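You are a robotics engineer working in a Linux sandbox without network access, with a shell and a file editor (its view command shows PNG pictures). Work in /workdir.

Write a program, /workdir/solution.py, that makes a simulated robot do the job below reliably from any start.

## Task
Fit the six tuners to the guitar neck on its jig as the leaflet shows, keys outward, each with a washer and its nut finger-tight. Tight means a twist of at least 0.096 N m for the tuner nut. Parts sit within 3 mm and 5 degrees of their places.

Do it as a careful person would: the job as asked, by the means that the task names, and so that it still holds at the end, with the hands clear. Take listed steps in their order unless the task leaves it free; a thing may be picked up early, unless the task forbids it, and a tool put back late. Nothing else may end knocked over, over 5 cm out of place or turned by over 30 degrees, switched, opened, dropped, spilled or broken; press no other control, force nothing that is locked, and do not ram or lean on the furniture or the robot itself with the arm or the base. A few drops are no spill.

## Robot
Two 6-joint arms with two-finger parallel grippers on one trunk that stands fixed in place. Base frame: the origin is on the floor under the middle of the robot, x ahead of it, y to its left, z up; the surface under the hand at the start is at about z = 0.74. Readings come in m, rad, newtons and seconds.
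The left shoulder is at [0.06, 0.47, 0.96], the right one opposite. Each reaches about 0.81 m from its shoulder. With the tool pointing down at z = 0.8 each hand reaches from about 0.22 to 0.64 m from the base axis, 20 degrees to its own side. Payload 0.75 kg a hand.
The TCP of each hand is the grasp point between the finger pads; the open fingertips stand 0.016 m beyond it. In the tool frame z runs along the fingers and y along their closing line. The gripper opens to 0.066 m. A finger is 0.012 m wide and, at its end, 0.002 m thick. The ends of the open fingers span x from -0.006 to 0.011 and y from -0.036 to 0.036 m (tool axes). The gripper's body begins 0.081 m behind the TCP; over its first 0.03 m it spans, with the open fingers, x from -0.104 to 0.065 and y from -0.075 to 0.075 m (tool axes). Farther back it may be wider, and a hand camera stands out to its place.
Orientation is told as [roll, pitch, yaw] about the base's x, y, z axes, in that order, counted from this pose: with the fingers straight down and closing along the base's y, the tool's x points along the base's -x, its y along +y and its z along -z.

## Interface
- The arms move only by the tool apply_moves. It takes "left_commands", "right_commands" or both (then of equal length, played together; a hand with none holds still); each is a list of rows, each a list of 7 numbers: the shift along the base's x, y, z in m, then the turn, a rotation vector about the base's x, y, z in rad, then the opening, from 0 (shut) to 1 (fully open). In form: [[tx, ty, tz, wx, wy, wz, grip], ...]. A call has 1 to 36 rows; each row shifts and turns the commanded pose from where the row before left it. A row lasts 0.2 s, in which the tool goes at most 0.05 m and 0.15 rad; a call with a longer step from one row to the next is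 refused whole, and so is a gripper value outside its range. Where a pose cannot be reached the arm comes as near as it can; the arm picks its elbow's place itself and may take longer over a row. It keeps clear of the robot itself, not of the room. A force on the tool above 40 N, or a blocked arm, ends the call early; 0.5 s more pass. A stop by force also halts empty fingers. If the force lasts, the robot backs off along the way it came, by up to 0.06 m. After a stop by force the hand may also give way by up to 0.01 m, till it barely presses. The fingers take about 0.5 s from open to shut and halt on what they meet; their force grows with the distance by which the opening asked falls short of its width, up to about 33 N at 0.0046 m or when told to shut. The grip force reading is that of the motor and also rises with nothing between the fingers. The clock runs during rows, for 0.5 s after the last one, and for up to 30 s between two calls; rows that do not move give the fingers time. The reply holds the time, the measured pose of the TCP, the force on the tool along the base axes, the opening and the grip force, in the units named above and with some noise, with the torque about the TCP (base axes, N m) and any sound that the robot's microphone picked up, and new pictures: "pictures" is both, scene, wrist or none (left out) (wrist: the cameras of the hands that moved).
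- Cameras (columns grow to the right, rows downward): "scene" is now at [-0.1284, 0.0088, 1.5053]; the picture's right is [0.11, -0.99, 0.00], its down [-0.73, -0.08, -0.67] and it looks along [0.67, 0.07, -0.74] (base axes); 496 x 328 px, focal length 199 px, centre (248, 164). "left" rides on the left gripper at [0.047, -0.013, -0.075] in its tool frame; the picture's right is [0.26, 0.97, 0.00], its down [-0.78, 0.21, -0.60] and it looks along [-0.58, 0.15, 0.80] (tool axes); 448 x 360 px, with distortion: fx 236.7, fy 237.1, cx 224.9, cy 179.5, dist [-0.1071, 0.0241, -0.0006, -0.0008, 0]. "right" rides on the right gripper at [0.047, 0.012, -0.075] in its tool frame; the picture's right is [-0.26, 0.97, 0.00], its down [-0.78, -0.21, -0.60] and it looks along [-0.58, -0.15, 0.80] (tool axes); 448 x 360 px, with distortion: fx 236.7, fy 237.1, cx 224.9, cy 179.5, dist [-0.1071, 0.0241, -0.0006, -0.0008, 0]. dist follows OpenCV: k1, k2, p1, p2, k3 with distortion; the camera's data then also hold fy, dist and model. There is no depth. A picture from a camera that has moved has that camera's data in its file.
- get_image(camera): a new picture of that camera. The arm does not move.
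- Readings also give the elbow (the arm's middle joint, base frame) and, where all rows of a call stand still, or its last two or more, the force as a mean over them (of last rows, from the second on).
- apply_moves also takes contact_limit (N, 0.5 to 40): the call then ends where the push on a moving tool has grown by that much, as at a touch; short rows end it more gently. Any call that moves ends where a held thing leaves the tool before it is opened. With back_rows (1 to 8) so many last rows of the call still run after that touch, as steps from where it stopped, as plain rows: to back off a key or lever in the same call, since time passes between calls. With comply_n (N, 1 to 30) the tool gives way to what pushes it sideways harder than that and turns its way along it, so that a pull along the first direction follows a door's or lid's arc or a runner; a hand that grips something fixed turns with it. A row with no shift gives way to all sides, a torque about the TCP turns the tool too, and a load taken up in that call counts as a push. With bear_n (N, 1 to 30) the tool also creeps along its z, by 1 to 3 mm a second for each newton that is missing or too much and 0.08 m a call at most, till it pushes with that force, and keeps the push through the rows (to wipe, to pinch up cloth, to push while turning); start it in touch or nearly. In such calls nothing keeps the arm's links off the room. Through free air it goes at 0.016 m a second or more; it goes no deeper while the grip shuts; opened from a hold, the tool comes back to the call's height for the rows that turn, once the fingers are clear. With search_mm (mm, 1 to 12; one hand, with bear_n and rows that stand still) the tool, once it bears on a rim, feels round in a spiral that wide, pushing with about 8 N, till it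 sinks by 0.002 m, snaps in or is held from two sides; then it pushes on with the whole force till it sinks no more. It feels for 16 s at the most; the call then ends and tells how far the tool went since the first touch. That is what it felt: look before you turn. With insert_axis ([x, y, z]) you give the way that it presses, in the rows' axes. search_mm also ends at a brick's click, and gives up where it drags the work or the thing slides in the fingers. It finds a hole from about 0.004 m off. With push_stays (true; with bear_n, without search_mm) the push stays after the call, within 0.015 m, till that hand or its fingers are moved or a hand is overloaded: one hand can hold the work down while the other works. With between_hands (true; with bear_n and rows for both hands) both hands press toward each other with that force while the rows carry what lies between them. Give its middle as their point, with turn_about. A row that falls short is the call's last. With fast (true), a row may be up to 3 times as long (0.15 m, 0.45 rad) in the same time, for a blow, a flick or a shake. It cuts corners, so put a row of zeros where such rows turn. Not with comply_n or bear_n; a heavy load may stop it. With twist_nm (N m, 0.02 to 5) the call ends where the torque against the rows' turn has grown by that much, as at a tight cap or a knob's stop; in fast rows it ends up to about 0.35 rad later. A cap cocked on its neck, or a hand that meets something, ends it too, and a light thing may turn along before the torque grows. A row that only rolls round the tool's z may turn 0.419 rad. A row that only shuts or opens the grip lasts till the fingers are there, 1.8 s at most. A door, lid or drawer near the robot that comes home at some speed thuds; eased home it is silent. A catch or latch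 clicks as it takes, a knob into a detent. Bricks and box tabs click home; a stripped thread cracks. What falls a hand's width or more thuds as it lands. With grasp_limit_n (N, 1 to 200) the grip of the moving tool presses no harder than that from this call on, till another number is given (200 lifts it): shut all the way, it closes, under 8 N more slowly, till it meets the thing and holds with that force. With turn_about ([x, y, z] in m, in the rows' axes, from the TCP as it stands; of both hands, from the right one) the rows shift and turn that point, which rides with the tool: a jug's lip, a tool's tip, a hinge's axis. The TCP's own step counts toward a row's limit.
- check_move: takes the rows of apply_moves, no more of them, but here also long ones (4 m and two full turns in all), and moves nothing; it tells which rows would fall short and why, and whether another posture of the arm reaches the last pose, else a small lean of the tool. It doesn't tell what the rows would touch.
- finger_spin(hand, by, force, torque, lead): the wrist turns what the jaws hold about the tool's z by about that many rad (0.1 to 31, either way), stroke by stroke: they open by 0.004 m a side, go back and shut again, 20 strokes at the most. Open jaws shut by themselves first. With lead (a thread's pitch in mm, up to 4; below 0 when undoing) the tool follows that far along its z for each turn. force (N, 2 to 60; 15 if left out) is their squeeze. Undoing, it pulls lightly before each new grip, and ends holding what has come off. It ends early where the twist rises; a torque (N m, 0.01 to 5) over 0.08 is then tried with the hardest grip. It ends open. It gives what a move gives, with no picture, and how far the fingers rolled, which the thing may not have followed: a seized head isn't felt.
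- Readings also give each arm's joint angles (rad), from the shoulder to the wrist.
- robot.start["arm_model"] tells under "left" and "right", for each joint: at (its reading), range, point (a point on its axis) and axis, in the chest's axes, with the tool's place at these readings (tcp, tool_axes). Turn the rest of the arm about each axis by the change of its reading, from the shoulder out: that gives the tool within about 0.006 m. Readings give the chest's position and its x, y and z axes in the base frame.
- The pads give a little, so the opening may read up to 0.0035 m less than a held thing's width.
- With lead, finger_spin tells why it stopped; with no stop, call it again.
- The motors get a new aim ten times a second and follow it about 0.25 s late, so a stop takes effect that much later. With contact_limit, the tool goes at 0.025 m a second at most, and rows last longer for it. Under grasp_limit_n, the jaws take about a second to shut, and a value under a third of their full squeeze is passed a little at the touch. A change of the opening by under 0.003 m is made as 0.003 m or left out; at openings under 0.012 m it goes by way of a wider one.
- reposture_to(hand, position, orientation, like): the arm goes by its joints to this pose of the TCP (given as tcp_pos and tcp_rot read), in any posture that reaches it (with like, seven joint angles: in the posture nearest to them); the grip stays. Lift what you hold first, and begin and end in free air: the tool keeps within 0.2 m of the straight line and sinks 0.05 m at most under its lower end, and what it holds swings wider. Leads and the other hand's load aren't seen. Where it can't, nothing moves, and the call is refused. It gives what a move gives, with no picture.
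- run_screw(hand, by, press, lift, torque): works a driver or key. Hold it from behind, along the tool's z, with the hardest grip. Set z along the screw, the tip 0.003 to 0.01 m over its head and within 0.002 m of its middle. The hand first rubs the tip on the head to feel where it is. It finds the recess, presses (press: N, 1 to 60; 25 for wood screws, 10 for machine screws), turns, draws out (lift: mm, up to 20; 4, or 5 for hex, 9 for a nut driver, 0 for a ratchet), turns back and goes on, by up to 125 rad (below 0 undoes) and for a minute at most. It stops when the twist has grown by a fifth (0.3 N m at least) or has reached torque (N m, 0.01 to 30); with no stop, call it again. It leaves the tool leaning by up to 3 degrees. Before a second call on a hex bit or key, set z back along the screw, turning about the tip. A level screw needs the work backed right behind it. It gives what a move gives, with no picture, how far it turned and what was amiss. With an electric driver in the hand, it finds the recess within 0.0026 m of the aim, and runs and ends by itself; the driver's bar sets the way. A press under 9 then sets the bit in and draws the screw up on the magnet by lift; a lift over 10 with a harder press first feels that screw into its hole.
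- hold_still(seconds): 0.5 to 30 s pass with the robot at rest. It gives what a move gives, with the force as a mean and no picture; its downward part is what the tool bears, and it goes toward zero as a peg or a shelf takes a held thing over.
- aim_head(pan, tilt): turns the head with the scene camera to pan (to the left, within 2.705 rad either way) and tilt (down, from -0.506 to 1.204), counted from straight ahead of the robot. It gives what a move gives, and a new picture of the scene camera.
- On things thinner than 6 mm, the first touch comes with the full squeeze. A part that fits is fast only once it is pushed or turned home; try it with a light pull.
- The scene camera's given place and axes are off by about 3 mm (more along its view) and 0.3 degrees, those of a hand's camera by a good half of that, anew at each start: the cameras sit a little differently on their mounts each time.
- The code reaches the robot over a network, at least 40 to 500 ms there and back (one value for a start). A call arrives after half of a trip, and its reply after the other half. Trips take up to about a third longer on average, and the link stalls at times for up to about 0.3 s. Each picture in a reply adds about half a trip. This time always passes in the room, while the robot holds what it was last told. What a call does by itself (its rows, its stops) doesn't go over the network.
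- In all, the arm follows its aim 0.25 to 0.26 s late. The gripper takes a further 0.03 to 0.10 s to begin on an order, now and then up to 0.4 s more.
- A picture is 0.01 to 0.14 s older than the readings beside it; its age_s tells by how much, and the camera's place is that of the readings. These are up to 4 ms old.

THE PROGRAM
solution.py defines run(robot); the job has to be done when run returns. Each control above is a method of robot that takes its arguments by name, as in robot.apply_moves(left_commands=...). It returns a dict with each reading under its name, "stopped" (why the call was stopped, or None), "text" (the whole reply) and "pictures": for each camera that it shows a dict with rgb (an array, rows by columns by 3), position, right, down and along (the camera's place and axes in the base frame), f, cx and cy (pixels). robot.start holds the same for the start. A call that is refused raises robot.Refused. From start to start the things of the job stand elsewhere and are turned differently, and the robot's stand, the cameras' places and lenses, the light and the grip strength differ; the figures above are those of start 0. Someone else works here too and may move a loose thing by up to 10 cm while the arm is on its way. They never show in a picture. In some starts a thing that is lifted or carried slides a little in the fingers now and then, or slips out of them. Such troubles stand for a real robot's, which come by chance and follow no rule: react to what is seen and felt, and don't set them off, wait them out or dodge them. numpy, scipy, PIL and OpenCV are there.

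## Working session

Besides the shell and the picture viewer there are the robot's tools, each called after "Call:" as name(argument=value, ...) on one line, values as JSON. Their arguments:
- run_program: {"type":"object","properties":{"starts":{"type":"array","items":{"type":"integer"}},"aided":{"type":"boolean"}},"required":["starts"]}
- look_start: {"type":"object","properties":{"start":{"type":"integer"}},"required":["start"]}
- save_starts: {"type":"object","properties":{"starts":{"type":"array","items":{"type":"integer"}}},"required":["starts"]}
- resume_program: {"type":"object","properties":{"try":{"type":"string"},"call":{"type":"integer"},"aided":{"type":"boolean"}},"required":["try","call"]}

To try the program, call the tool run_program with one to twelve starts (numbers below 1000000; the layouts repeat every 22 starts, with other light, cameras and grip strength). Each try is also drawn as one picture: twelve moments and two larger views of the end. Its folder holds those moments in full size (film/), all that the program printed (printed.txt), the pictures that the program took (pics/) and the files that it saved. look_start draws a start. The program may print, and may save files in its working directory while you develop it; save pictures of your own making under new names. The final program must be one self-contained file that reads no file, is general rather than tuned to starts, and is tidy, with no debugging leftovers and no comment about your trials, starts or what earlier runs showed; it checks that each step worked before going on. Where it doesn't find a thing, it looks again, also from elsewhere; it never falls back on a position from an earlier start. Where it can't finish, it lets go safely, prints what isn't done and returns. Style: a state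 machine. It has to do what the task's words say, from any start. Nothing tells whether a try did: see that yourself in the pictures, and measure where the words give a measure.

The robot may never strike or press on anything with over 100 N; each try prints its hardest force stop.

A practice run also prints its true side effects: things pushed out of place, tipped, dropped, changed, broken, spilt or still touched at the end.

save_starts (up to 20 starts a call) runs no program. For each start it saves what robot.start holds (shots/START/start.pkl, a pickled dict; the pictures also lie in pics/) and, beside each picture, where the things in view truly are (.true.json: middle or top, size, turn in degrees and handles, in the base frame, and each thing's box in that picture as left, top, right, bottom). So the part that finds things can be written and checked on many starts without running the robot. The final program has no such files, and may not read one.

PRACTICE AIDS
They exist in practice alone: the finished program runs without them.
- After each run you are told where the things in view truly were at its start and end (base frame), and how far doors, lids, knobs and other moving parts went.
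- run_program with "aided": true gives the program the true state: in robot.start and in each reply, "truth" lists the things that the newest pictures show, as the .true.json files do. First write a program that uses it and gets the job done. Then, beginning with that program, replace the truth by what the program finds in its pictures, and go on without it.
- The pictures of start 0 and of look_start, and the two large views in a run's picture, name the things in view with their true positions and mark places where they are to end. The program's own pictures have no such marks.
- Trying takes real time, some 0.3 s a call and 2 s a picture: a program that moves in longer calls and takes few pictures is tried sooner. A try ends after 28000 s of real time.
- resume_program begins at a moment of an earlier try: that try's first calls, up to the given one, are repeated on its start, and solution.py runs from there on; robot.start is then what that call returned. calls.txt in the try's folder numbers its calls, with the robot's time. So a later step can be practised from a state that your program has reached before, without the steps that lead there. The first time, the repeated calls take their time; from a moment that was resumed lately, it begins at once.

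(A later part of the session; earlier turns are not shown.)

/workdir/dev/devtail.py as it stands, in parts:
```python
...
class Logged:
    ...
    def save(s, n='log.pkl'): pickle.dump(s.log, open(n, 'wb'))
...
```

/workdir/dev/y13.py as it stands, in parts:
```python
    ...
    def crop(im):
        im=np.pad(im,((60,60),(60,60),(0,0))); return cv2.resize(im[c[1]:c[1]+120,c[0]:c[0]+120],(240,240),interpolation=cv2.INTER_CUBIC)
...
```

Call:
run_program(starts=[188,189,190,191,192,193,194,195,196,197])

```text
start 188: the program ran to its end; ended at 3036 s after 1932 calls; force stops 0; side effects: none; picture: runs/076_start188/film.png
truly, at the start (base frame, m): guitar neck middle [0.264, 0.281, 0.754], turned -90.0 degrees; tuner middle [0.288, -0.153, 0.762], turned 168.0 degrees; tuner middle [0.348, -0.222, 0.762], turned -84.0 degrees; tuner middle [0.35, -0.304, 0.762], turned 136.0 degrees; tuner middle [0.265, -0.282, 0.762], turned 62.0 degrees; tuner middle [0.581, -0.007, 0.762], turned 139.0 degrees; tuner middle [0.594, -0.37, 0.762], turned -144.0 degrees
truly, at the end (base frame, m): guitar neck middle [0.442, 0.247, 0.778], turned -90.0 degrees; tuner middle [0.482, 0.054, 0.774], turned 90.0 degrees; fibre washer middle [0.418, 0.016, 0.779], turned -87.0 degrees; tuner middle [0.483, 0.016, 0.774], turned 90.0 degrees; fibre washer middle [0.418, 0.054, 0.779], turned -5.0 degrees; tuner middle [0.404, 0.055, 0.774], turned -92.0 degrees; fibre washer middle [0.468, 0.054, 0.779], turned -44.0 degrees; fibre washer middle [0.418, -0.022, 0.779], turned -85.0 degrees; tuner middle [0.404, -0.022, 0.774], turned -92.0 degrees; tuner middle [0.403, 0.016, 0.774], turned -92.0 degrees; fibre washer middle [0.468, 0.016,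 0.779], turned -79.0 degrees; tuner nut middle [0.418, -0.022, 0.783], turned -93.0 degrees; tuner nut middle [0.418, 0.054, 0.783], turned -134.0 degrees; tuner nut middle [0.418, 0.016, 0.783], turned -111.0 degrees; tuner nut middle [0.468, 0.054, 0.783], turned -59.0 degrees

start 189: the program ran to its end; ended at 1533 s after 890 calls; force stops 0; side effects: nk washer3 on the floor; picture: runs/076_start189/film.png
truly, at the start (base frame, m): guitar neck middle [0.374, 0.273, 0.754], turned -89.0 degrees; tuner middle [0.448, -0.324, 0.762], turned 145.0 degrees; fibre washer middle [0.543, -0.132, 0.761], turned -106.0 degrees; tuner middle [0.356, -0.085, 0.762], turned 128.0 degrees; fibre washer middle [0.576, -0.141, 0.761], turned -106.0 degrees; tuner middle [0.381, -0.15, 0.762], turned 68.0 degrees; fibre washer middle [0.609, -0.151, 0.761], turned -106.0 degrees; tuner middle [0.45, 0.142, 0.762], turned 178.0 degrees; fibre washer middle [0.534, -0.165, 0.761], turned -106.0 degrees; tuner middle [0.627, 0.165, 0.762], turned -152.0 degrees; fibre washer middle [0.566, -0.174, 0.761], turned -106.0 degrees; tuner middle [0.653, -0.324, 0.762], turned -23.0 degrees; fibre washer middle [0.599, -0.184, 0.761], turned -106.0 degrees; tuner nut middle [0.524, -0.197, 0.763], turned -106.0 degrees; tuner nut middle [0.557, -0.207, 0.763], turned -106.0 degrees; tuner nut middle [0.59, -0.216, 0.763], turned -106.0 degrees
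truly, at the end (base frame, m): guitar neck middle [0.544, 0.247, 0.778], turned -90.0 degrees; tuner middle [0.583, -0.022, 0.774], turned 90.0 degrees; fibre washer middle [0.567, 0.015, 0.779], turned -116.0 degrees; tuner middle [0.503, 0.016, 0.774], turned -90.0 degrees; tuner middle [0.582, 0.054, 0.774], turned 90.0 degrees; fibre washer middle [0.568, -0.022, 0.779], turned -125.0 degrees; tuner middle [0.504, 0.054, 0.774], turned -90.0 degrees; fibre washer middle [0.518, 0.016, 0.779], turned -126.0 degrees; tuner middle [0.503, -0.022, 0.774], turned -89.0 degrees; fibre washer middle [0.518, 0.054, 0.779], turned -120.0 degrees; tuner nut middle [0.587, -0.215, 0.763], turned -105.0 degrees; tuner nut middle [0.579, -0.248, 0.763], turned -105.0 degrees
Not finished: a washer is lost, and look_again was tried too often. Still to be done: 0 tuners into their pockets, 1 washers, 6 nuts.

start 190: the program ran to its end; ended at 4058 s after 1882 calls; force stops 0; side effects: none; picture: runs/076_start190/film.png
truly, at the start (base frame, m): guitar neck middle [0.283, 0.403, 0.754], turned -94.0 degrees; tuner middle [0.618, -0.116, 0.762], turned 76.0 degrees; fibre washer middle [0.45, -0.096, 0.761], turned -93.0 degrees; tuner middle [0.61, -0.273, 0.762], turned 65.0 degrees; fibre washer middle [0.484, -0.098, 0.761], turned -93.0 degrees; tuner middle [0.506, -0.303, 0.762], turned 26.0 degrees; fibre washer middle [0.518, -0.1, 0.761], turned -93.0 degrees; tuner middle [0.285, -0.091, 0.762], turned -30.0 degrees; fibre washer middle [0.449, -0.13, 0.761], turned -93.0 degrees; tuner middle [0.266, -0.17, 0.762], turned -45.0 degrees; fibre washer middle [0.482, -0.132, 0.761], turned -93.0 degrees; tuner middle [0.298, 0.04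, 0.762], turned 128.0 degrees; fibre washer middle [0.516, -0.134, 0.761], turned -93.0 degrees; tuner nut middle [0.447, -0.164, 0.763], turned -93.0 degrees; tuner nut middle [0.481, -0.166, 0.763], turned -93.0 degrees; tuner nut middle [0.515, -0.168, 0.763], turned -93.0 degrees
truly, at the end (base frame, m): guitar neck middle [0.444, 0.296, 0.778], turned -90.0 degrees; tuner middle [0.483, 0.065, 0.774], turned 89.0 degrees; fibre washer middle [0.468, 0.028, 0.779], turned -39.0 degrees; fibre washer middle [0.468, 0.103, 0.779], turned -115.0 degrees; fibre washer middle [0.418, 0.065, 0.779], turned -70.0 degrees; tuner middle [0.404, 0.104, 0.774], turned -91.0 degrees; tuner middle [0.483, 0.027, 0.774], turned 89.0 degrees; fibre washer middle [0.468, 0.065, 0.779], turned -124.0 degrees; tuner middle [0.482, 0.104, 0.774], turned 89.0 degrees; fibre washer middle [0.418, 0.104, 0.779], turned -113.0 degrees; tuner nut middle [0.468, 0.066, 0.783], turned -59.0 degrees; tuner nut middle [0.418, 0.104, 0.783], turned -49.0 degrees; tuner nut middle [0.468, 0.104, 0.783], turned -58.0 degrees; tuner nut middle [0.468, 0.028, 0.783], turned -118.0 degrees; tuner leaflet middle [0.64, 0.265, 0.873], turned -83.0 degrees

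start 191: the program ran to its end; ended at 3564 s after 2231 calls; force stops 0; side effects: none; picture: runs/076_start191/film.png
truly, at the start (base frame, m): guitar neck middle [0.36, 0.385, 0.754], turned -99.0 degrees; tuner middle [0.425, -0.136, 0.762], turned -111.0 degrees; fibre washer middle [0.529, -0.101, 0.761], turned -90.0 degrees; tuner middle [0.427, -0.206, 0.762], turned -158.0 degrees; fibre washer middle [0.563, -0.101, 0.761], turned -90.0 degrees; tuner middle [0.279, -0.049, 0.762], turned 142.0 degrees; fibre washer middle [0.597, -0.101, 0.761], turned -90.0 degrees; tuner middle [0.574, -0.027, 0.762], turned -25.0 degrees; fibre washer middle [0.529, -0.135, 0.761], turned -90.0 degrees; tuner middle [0.347, -0.166, 0.762], turned 58.0 degrees; fibre washer middle [0.563, -0.135, 0.761], turned -90.0 degrees; tuner middle [0.682, -0.239, 0.762], turned 74.0 degrees; fibre washer middle [0.597, -0.135, 0.761], turned -90.0 degrees; tuner nut middle [0.529, -0.169, 0.763], turned -90.0 degrees; tuner nut middle [0.563, -0.169, 0.763], turned -90.0 degrees; tuner nut middle [0.597, -0.169, 0.763], turned -90.0 degrees
truly, at the end (base frame, m): guitar neck middle [0.493, 0.297, 0.778], turned -90.0 degrees; tuner middle [0.453, 0.104, 0.774], turned -90.0 degrees; fibre washer middle [0.468, 0.104, 0.779], turned -111.0 degrees; fibre washer middle [0.468, 0.066, 0.779], turned -22.0 degrees; tuner middle [0.532, 0.066, 0.774], turned 89.0 degrees; fibre washer middle [0.518, 0.066, 0.779], turned -40.0 degrees; tuner middle [0.454, 0.066, 0.774], turned -92.0 degrees; fibre washer middle [0.518, 0.104, 0.779], turned 22.0 degrees; tuner middle [0.532, 0.104, 0.774], turned 89.0 degrees; fibre washer middle [0.518, 0.028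, 0.779], turned -143.0 degrees; tuner middle [0.454, 0.028, 0.774], turned -92.0 degrees; fibre washer middle [0.468, 0.028, 0.779], turned -124.0 degrees; tuner nut middle [0.468, 0.104, 0.783], turned -45.0 degrees; tuner nut middle [0.518, 0.066, 0.783], turned -76.0 degrees; tuner nut middle [0.518, 0.028, 0.783], turned -94.0 degrees; tuner nut middle [0.518, 0.104, 0.783], turned -55.0 degrees

start 192: the program ran to its end; ended at 4289 s after 2277 calls; force stops 1, the hardest at 42 N; side effects: none; picture: runs/076_start192/film.png
truly, at the start (base frame, m): guitar neck middle [0.346, 0.233, 0.754], turned -94.0 degrees; tuner middle [0.617, 0.016, 0.762], turned 4.0 degrees; fibre washer middle [0.587, -0.229, 0.761], turned -102.0 degrees; tuner middle [0.443, -0.303, 0.762], turned -16.0 degrees; fibre washer middle [0.62, -0.236, 0.761], turned -102.0 degrees; tuner middle [0.392, -0.331, 0.762], turned 8.0 degrees; fibre washer middle [0.653, -0.243, 0.761], turned -102.0 degrees; tuner middle [0.364, -0.169, 0.762], turned -151.0 degrees; fibre washer middle [0.58, -0.262, 0.761], turned -102.0 degrees; tuner middle [0.424, -0.244, 0.762], turned -73.0 degrees; fibre washer middle [0.613, -0.269, 0.761], turned -102.0 degrees; tuner middle [0.609, -0.101, 0.762], turned -40.0 degrees; fibre washer middle [0.646, -0.276, 0.761], turned -102.0 degrees; tuner nut middle [0.573, -0.295, 0.763], turned -102.0 degrees; tuner nut middle [0.606, -0.302, 0.763], turned -102.0 degrees; tuner nut middle [0.64, -0.309, 0.763], turned -102.0 degrees
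truly, at the end (base frame, m): guitar neck middle [0.493, 0.196, 0.778], turned -90.0 degrees; tuner middle [0.454, -0.072, 0.774], turned -90.0 degrees; fibre washer middle [0.468, -0.072, 0.779], turned -83.0 degrees; tuner middle [0.454, 0.004, 0.774], turned -90.0 degrees; fibre washer middle [0.468, 0.004, 0.779], turned -62.0 degrees; fibre washer middle [0.518, 0.004, 0.779], turned -68.0 degrees; tuner middle [0.533, -0.035, 0.774], turned 89.0 degrees; fibre washer middle [0.468, -0.034, 0.779], turned -95.0 degrees; tuner middle [0.532, 0.003, 0.774], turned 89.0 degrees; fibre washer middle [0.518, -0.072, 0.779], turned -99.0 degrees; tuner middle [0.454, -0.034, 0.774], turned -91.0 degrees; fibre washer middle [0.518, -0.035, 0.779], turned -150.0 degrees; tuner nut middle [0.468, -0.072, 0.783], turned -165.0 degrees; tuner nut middle [0.468, -0.034, 0.783], turned -155.0 degrees; tuner nut middle [0.518, 0.004, 0.783], turned -57.0 degrees; tuner nut middle [0.518, -0.072, 0.783], turned -106.0 degrees

start 193: the program ran to its end; ended at 1560 s after 827 calls; force stops 0; side effects: none; picture: runs/076_start193/film.png
truly, at the start (base frame, m): guitar neck middle [0.255, 0.304, 0.754], turned -92.0 degrees; tuner middle [0.229, -0.091, 0.762], turned -24.0 degrees; fibre washer middle [0.492, -0.133, 0.761], turned -107.0 degrees; tuner middle [0.319, -0.246, 0.762], turned -74.0 degrees; fibre washer middle [0.524, -0.143, 0.761], turned -107.0 degrees; tuner middle [0.282, -0.391, 0.762], turned -139.0 degrees; fibre washer middle [0.557, -0.153, 0.761], turned -107.0 degrees; tuner middle [0.325, -0.31, 0.762], turned 79.0 degrees; fibre washer middle [0.482, -0.165, 0.761], turned -107.0 degrees; tuner middle [0.55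, -0.017, 0.762], turned -45.0 degrees; fibre washer middle [0.514, -0.175, 0.761], turned -107.0 degrees; tuner middle [0.311, -0.136, 0.762], turned 121.0 degrees; fibre washer middle [0.547, -0.185, 0.761], turned -107.0 degrees; tuner nut middle [0.472, -0.198, 0.763], turned -107.0 degrees; tuner nut middle [0.504, -0.208, 0.763], turned -107.0 degrees; tuner nut middle [0.537, -0.218, 0.763], turned -107.0 degrees
truly, at the end (base frame, m): guitar neck middle [0.393, 0.247, 0.778], turned -90.0 degrees; tuner middle [0.433, 0.054, 0.774], turned 90.0 degrees; tuner middle [0.433, 0.016, 0.774], turned 91.0 degrees; tuner middle [0.433, -0.022, 0.774], turned 90.0 degrees; tuner middle [0.354, 0.054, 0.774], turned -90.0 degrees; peg board middle [0.509, -0.192, 0.752], turned -107.0 degrees
Not finished: a washer is lost, and look_again was tried too often. Still to be done: 0 tuners into their pockets, 6 washers, 6 nuts.

start 194: the program ran to its end; ended at 2682 s after 1590 calls; force stops 0; side effects: none; picture: runs/076_start194/film.png
truly, at the start (base frame, m): guitar neck middle [0.266, 0.121, 0.754], turned -93.0 degrees; tuner middle [0.667, -0.165, 0.762], turned -77.0 degrees; fibre washer middle [0.43, -0.188, 0.761], turned -90.0 degrees; fibre washer middle [0.464, -0.188, 0.761], turned -90.0 degrees; tuner middle [0.212, -0.3, 0.762], turned -76.0 degrees; fibre washer middle [0.498, -0.189, 0.761], turned -90.0 degrees; tuner middle [0.277, -0.389, 0.762], turned -75.0 degrees; fibre washer middle [0.43, -0.222, 0.761], turned -90.0 degrees; tuner middle [0.292, -0.321, 0.762], turned -63.0 degrees; fibre washer middle [0.464, -0.222, 0.761], turned -90.0 degrees; tuner middle [0.32, -0.245, 0.762], turned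 -123.0 degrees; fibre washer middle [0.498, -0.223, 0.761], turned -90.0 degrees; tuner nut middle [0.43, -0.256, 0.763], turned -90.0 degrees; tuner nut middle [0.464, -0.256, 0.763], turned -90.0 degrees; tuner nut middle [0.498, -0.257, 0.763], turned -90.0 degrees; tuner nut middle [0.429, -0.29, 0.763], turned -90.0 degrees
truly, at the end (base frame, m): guitar neck middle [0.392, 0.197, 0.778], turned -90.0 degrees; fibre washer middle [0.368, 0.004, 0.779], turned 101.0 degrees; tuner middle [0.433, -0.073, 0.774], turned 89.0 degrees; fibre washer middle [0.418, -0.072, 0.779], turned 172.0 degrees; tuner middle [0.354, -0.034, 0.774], turned -90.0 degrees; fibre washer middle [0.368, -0.034, 0.779], turned 168.0 degrees; tuner middle [0.432, -0.035, 0.774], turned 88.0 degrees; fibre washer middle [0.418, -0.035, 0.779], turned 173.0 degrees; tuner middle [0.353, 0.004, 0.774], turned -92.0 degrees; fibre washer middle [0.418, 0.004, 0.779], turned 57.0 degrees; tuner middle [0.432, 0.003, 0.774], turned 89.0 degrees; fibre washer middle [0.368, -0.072, 0.779], turned 159.0 degrees; tuner nut middle [0.418, -0.034, 0.783], turned 138.0 degrees; tuner nut middle [0.368, -0.034, 0.783], turned 111.0 degrees; tuner nut middle [0.368, 0.004, 0.783], turned 9.0 degrees; tuner nut middle [0.418, -0.072, 0.783], turned 103.0 degrees

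start 195: the program ran to its end; ended at 2909 s after 1710 calls; force stops 0; side effects: none; picture: runs/076_start195/film.png
truly, at the start (base frame, m): guitar neck middle [0.294, 0.297, 0.754], turned -89.0 degrees; tuner middle [0.331, -0.305, 0.762], turned -91.0 degrees; fibre washer middle [0.476, -0.144, 0.761], turned -98.0 degrees; tuner middle [0.34, -0.099, 0.762], turned -164.0 degrees; fibre washer middle [0.51, -0.149, 0.761], turned -98.0 degrees; tuner middle [0.248, -0.061, 0.762], turned -32.0 degrees; fibre washer middle [0.544, -0.153, 0.761], turned -98.0 degrees; tuner middle [0.403, -0.162, 0.762], turned -178.0 degrees; fibre washer middle [0.472, -0.178, 0.761], turned -98.0 degrees; tuner middle [0.676, -0.074, 0.762], turned -87.0 degrees; fibre washer middle [0.506, -0.182, 0.761], turned -98.0 degrees; tuner middle [0.3, -0.214, 0.762], turned -119.0 degrees; fibre washer middle [0.539, -0.187, 0.761], turned -98.0 degrees; tuner nut middle [0.468, -0.212, 0.763], turned -98.0 degrees; tuner nut middle [0.501, -0.216, 0.763], turned -98.0 degrees; tuner nut middle [0.535, -0.22, 0.763], turned -98.0 degrees
truly, at the end (base frame, m): guitar neck middle [0.442, 0.246, 0.778], turned -90.0 degrees; tuner middle [0.482, -0.022, 0.774], turned 90.0 degrees; fibre washer middle [0.418, -0.022, 0.779], turned -85.0 degrees; tuner middle [0.404, 0.055, 0.774], turned -92.0 degrees; fibre washer middle [0.418, 0.054, 0.779], turned -84.0 degrees; tuner middle [0.482, 0.054, 0.774], turned 89.0 degrees; fibre washer middle [0.468, 0.016, 0.779], turned -77.0 degrees; tuner middle [0.403, 0.016, 0.774], turned -91.0 degrees; fibre washer middle [0.418, 0.016, 0.779], turned 96.0 degrees; tuner middle [0.404, -0.022, 0.774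], turned -90.0 degrees; tuner middle [0.483, 0.016, 0.774], turned 89.0 degrees; fibre washer middle [0.468, 0.054, 0.779], turned -89.0 degrees; tuner nut middle [0.418, -0.022, 0.783], turned -125.0 degrees; tuner nut middle [0.418, 0.016, 0.783], turned -140.0 degrees; tuner nut middle [0.468, 0.054, 0.783], turned -50.0 degrees; tuner nut middle [0.418, 0.054, 0.783], turned 80.0 degrees

start 196: the program ran to its end; ended at 2783 s after 1540 calls; force stops 0; side effects: none; picture: runs/076_start196/film.png
truly, at the start (base frame, m): guitar neck middle [0.301, 0.278, 0.754], turned -95.0 degrees; tuner middle [0.39, -0.247, 0.762], turned -91.0 degrees; fibre washer middle [0.471, -0.106, 0.761], turned -93.0 degrees; tuner middle [0.541, 0.086, 0.762], turned 35.0 degrees; fibre washer middle [0.505, -0.108, 0.761], turned -93.0 degrees; tuner middle [0.311, -0.177, 0.762], turned -130.0 degrees; fibre washer middle [0.539, -0.11, 0.761], turned -93.0 degrees; tuner middle [0.605, -0.231, 0.762], turned -97.0 degrees; fibre washer middle [0.469, -0.14, 0.761], turned -93.0 degrees; tuner middle [0.233, -0.181, 0.762], turned 178.0 degrees; fibre washer middle [0.503, -0.142, 0.761], turned -93.0 degrees; tuner middle [0.648, -0.04, 0.762], turned -22.0 degrees; fibre washer middle [0.537, -0.144, 0.761], turned -93.0 degrees; tuner nut middle [0.467, -0.174, 0.763], turned -93.0 degrees; tuner nut middle [0.501, -0.176, 0.763], turned -93.0 degrees; tuner nut middle [0.535, -0.178, 0.763], turned -93.0 degrees
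truly, at the end (base frame, m): guitar neck middle [0.443, 0.297, 0.778], turned -90.0 degrees; fibre washer middle [0.468, 0.104, 0.779], turned -136.0 degrees; tuner middle [0.483, 0.103, 0.774], turned 88.0 degrees; fibre washer middle [0.468, 0.028, 0.779], turned -14.0 degrees; tuner middle [0.482, 0.028, 0.774], turned 90.0 degrees; fibre washer middle [0.418, 0.066, 0.779], turned -83.0 degrees; tuner middle [0.403, 0.104, 0.774], turned -91.0 degrees; fibre washer middle [0.468, 0.066, 0.779], turned -114.0 degrees; tuner middle [0.482, 0.065, 0.774], turned 88.0 degrees; fibre washer middle [0.418, 0.104, 0.779], turned -97.0 degrees; tuner nut middle [0.468, 0.104, 0.783], turned -50.0 degrees; tuner nut middle [0.418, 0.104, 0.783], turned -32.0 degrees; tuner nut middle [0.468, 0.066, 0.783], turned -48.0 degrees; tuner nut middle [0.468, 0.028, 0.783], turned -49.0 degrees

start 197: the program ran to its end; ended at 3315 s after 1989 calls; force stops 0; side effects: none; picture: runs/076_start197/film.png
truly, at the start (base frame, m): guitar neck middle [0.339, 0.352, 0.754], turned -99.0 degrees; tuner middle [0.428, -0.302, 0.762], turned -68.0 degrees; fibre washer middle [0.495, -0.113, 0.761], turned -83.0 degrees; tuner middle [0.682, -0.088, 0.762], turned 93.0 degrees; fibre washer middle [0.529, -0.109, 0.761], turned -83.0 degrees; tuner middle [0.323, -0.228, 0.762], turned 24.0 degrees; fibre washer middle [0.563, -0.105, 0.761], turned -83.0 degrees; tuner middle [0.294, -0.01, 0.762], turned -56.0 degrees; fibre washer middle [0.499, -0.147, 0.761], turned -83.0 degrees; tuner middle [0.397, -0.192, 0.762], turned 52.0 degrees; fibre washer middle [0.533, -0.143, 0.761], turned -83.0 degrees; tuner middle [0.372, -0.127, 0.762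], turned 161.0 degrees; fibre washer middle [0.567, -0.139, 0.761], turned -83.0 degrees; tuner nut middle [0.503, -0.181, 0.763], turned -83.0 degrees; tuner nut middle [0.537, -0.177, 0.763], turned -83.0 degrees; tuner nut middle [0.571, -0.173, 0.763], turned -83.0 degrees
truly, at the end (base frame, m): guitar neck middle [0.494, 0.297, 0.778], turned -90.0 degrees; tuner middle [0.533, 0.028, 0.774], turned 89.0 degrees; fibre washer middle [0.518, 0.104, 0.779], turned -127.0 degrees; tuner middle [0.453, 0.028, 0.774], turned -91.0 degrees; fibre washer middle [0.468, 0.028, 0.779], turned -52.0 degrees; tuner middle [0.453, 0.104, 0.774], turned -92.0 degrees; fibre washer middle [0.468, 0.066, 0.779], turned -12.0 degrees; tuner middle [0.533, 0.103, 0.774], turned 88.0 degrees; tuner middle [0.453, 0.066, 0.774], turned -92.0 degrees; fibre washer middle [0.518, 0.066, 0.779], turned -131.0 degrees; tuner middle [0.532, 0.065, 0.774], turned 89.0 degrees; fibre washer middle [0.468, 0.104, 0.779], turned -123.0 degrees; tuner nut middle [0.468, 0.066, 0.783], turned -66.0 degrees; tuner nut middle [0.518, 0.066, 0.783], turned -63.0 degrees; tuner nut middle [0.518, 0.104, 0.783], turned -123.0 degrees; tuner nut middle [0.468, 0.028, 0.783], turned -93.0 degrees
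```

```bash
cd /workdir; cmp solution.py runs/076_start197/solution.py && echo same; for s in 188 189 190 191 192 193 194 195 196 197; do echo "== $s: $(cat runs/076_start$s/printed.txt)"; done; cd dev; python3 - <<'EOF'
import glob,os
from PIL import Image, ImageDraw
def pics(s): return sorted((int(os.path.basename(f).split('_')[0]),f) for f in glob.glob(f'/workdir/runs/076_start{s}/pics/*.png'))
W,H=280,225
def sheet(fs,name,cols=7):
    im=Image.new('RGB',(W*cols,H*((len(fs)+cols-1)//cols)))
    for i,f in enumerate(fs):
        p=Image.open(f).convert('RGB').crop((60,0,388,264)).resize((W,H),Image.LANCZOS)
        ImageDraw.Draw(p).text((3,3),f.split('start')[1].replace('/pics/',' '),fill=(255,0,0)); im.paste(p,(W*(i%cols),H*(i//cols)))
    im.save('/workdir/v/'+name)
out=[]
for s in (189,193):
    P=pics(s); k=max(i for i in range(1,len(P)) if P[i][0]-P[i-1][0]>7)
    out+=[f for n,f in P[max(k-7,0):k+7]]
sheet(out,'a.png')
sheet([pics(s)[-1][1] for s in (188,190,191,192,194,195,196,197)],'b.png',4)
EOF
```

```text
same
== 188: 
== 189: Not finished: a washer is lost, and look_again was tried too often. Still to be done: 0 tuners into their pockets, 1 washers, 6 nuts.
== 190: 
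== 191: 
== 192: 
== 193: Not finished: a washer is lost, and look_again was tried too often. Still to be done: 0 tuners into their pockets, 6 washers, 6 nuts.
== 194: 
== 195: 
== 196: 
== 197: 
```

View /workdir/v/a.png

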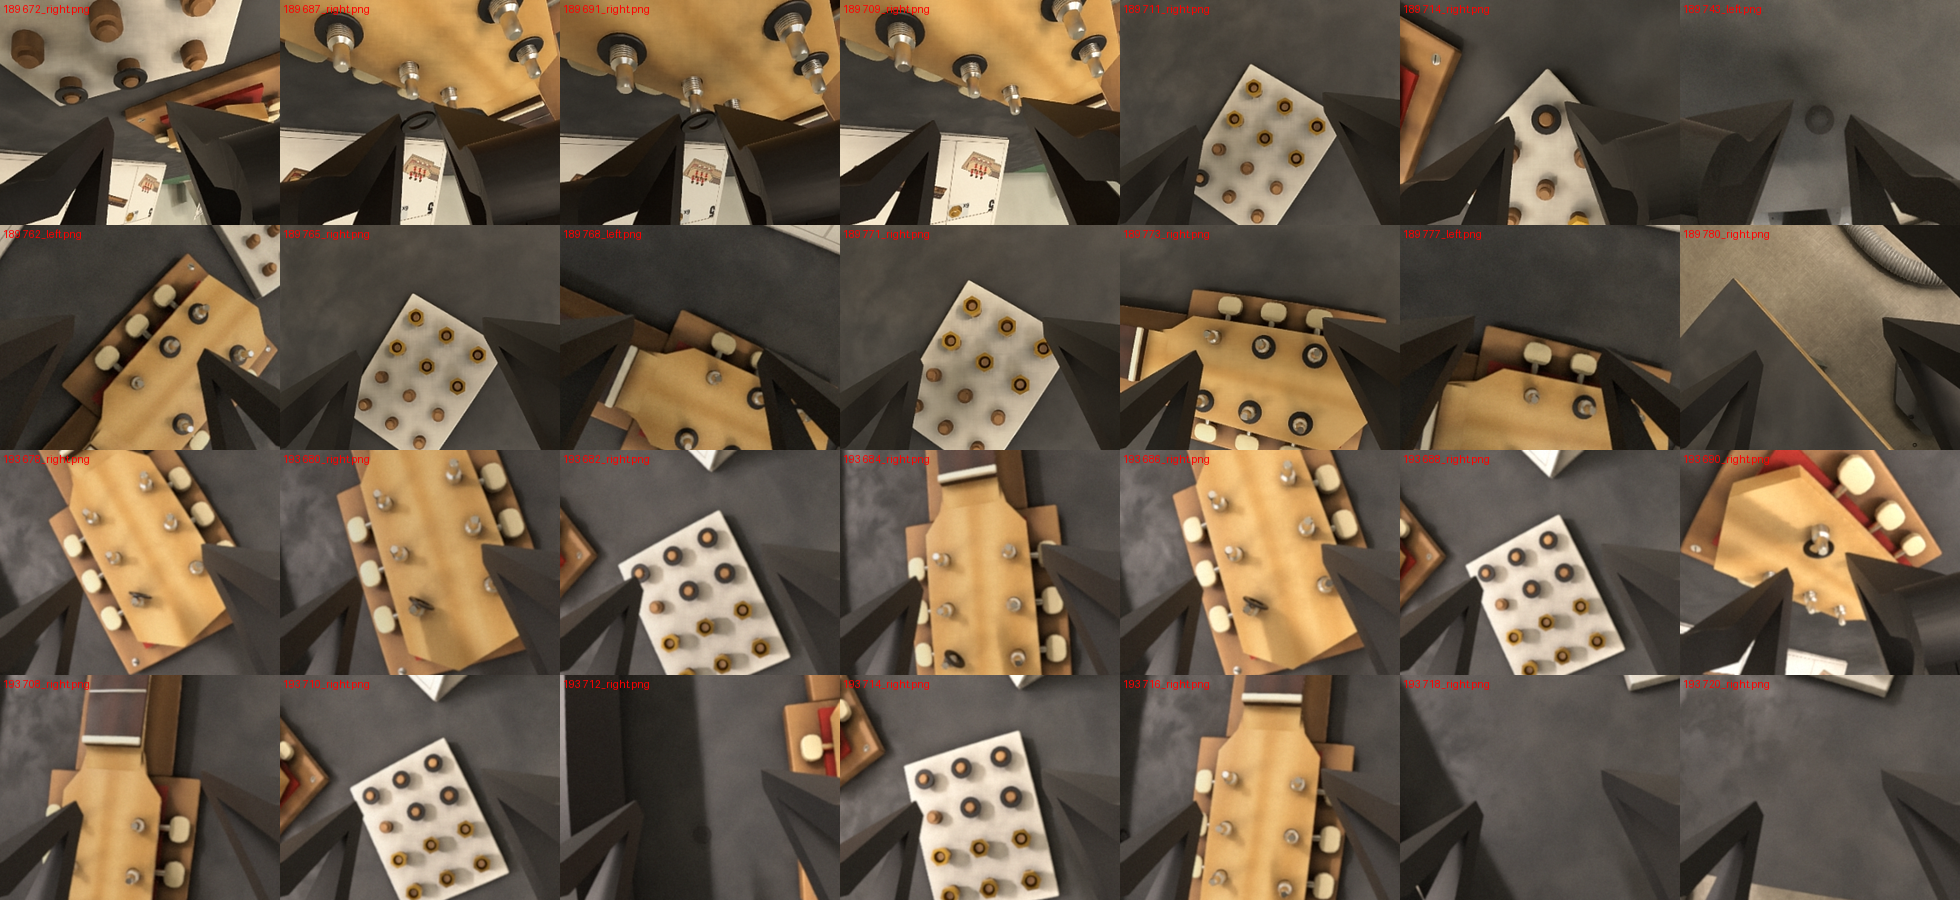

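View /workdir/v/b.png

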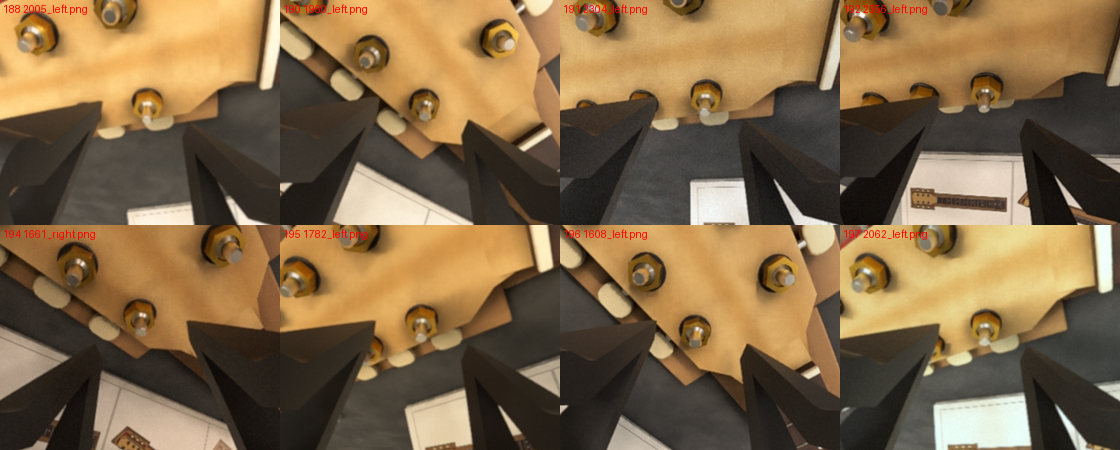

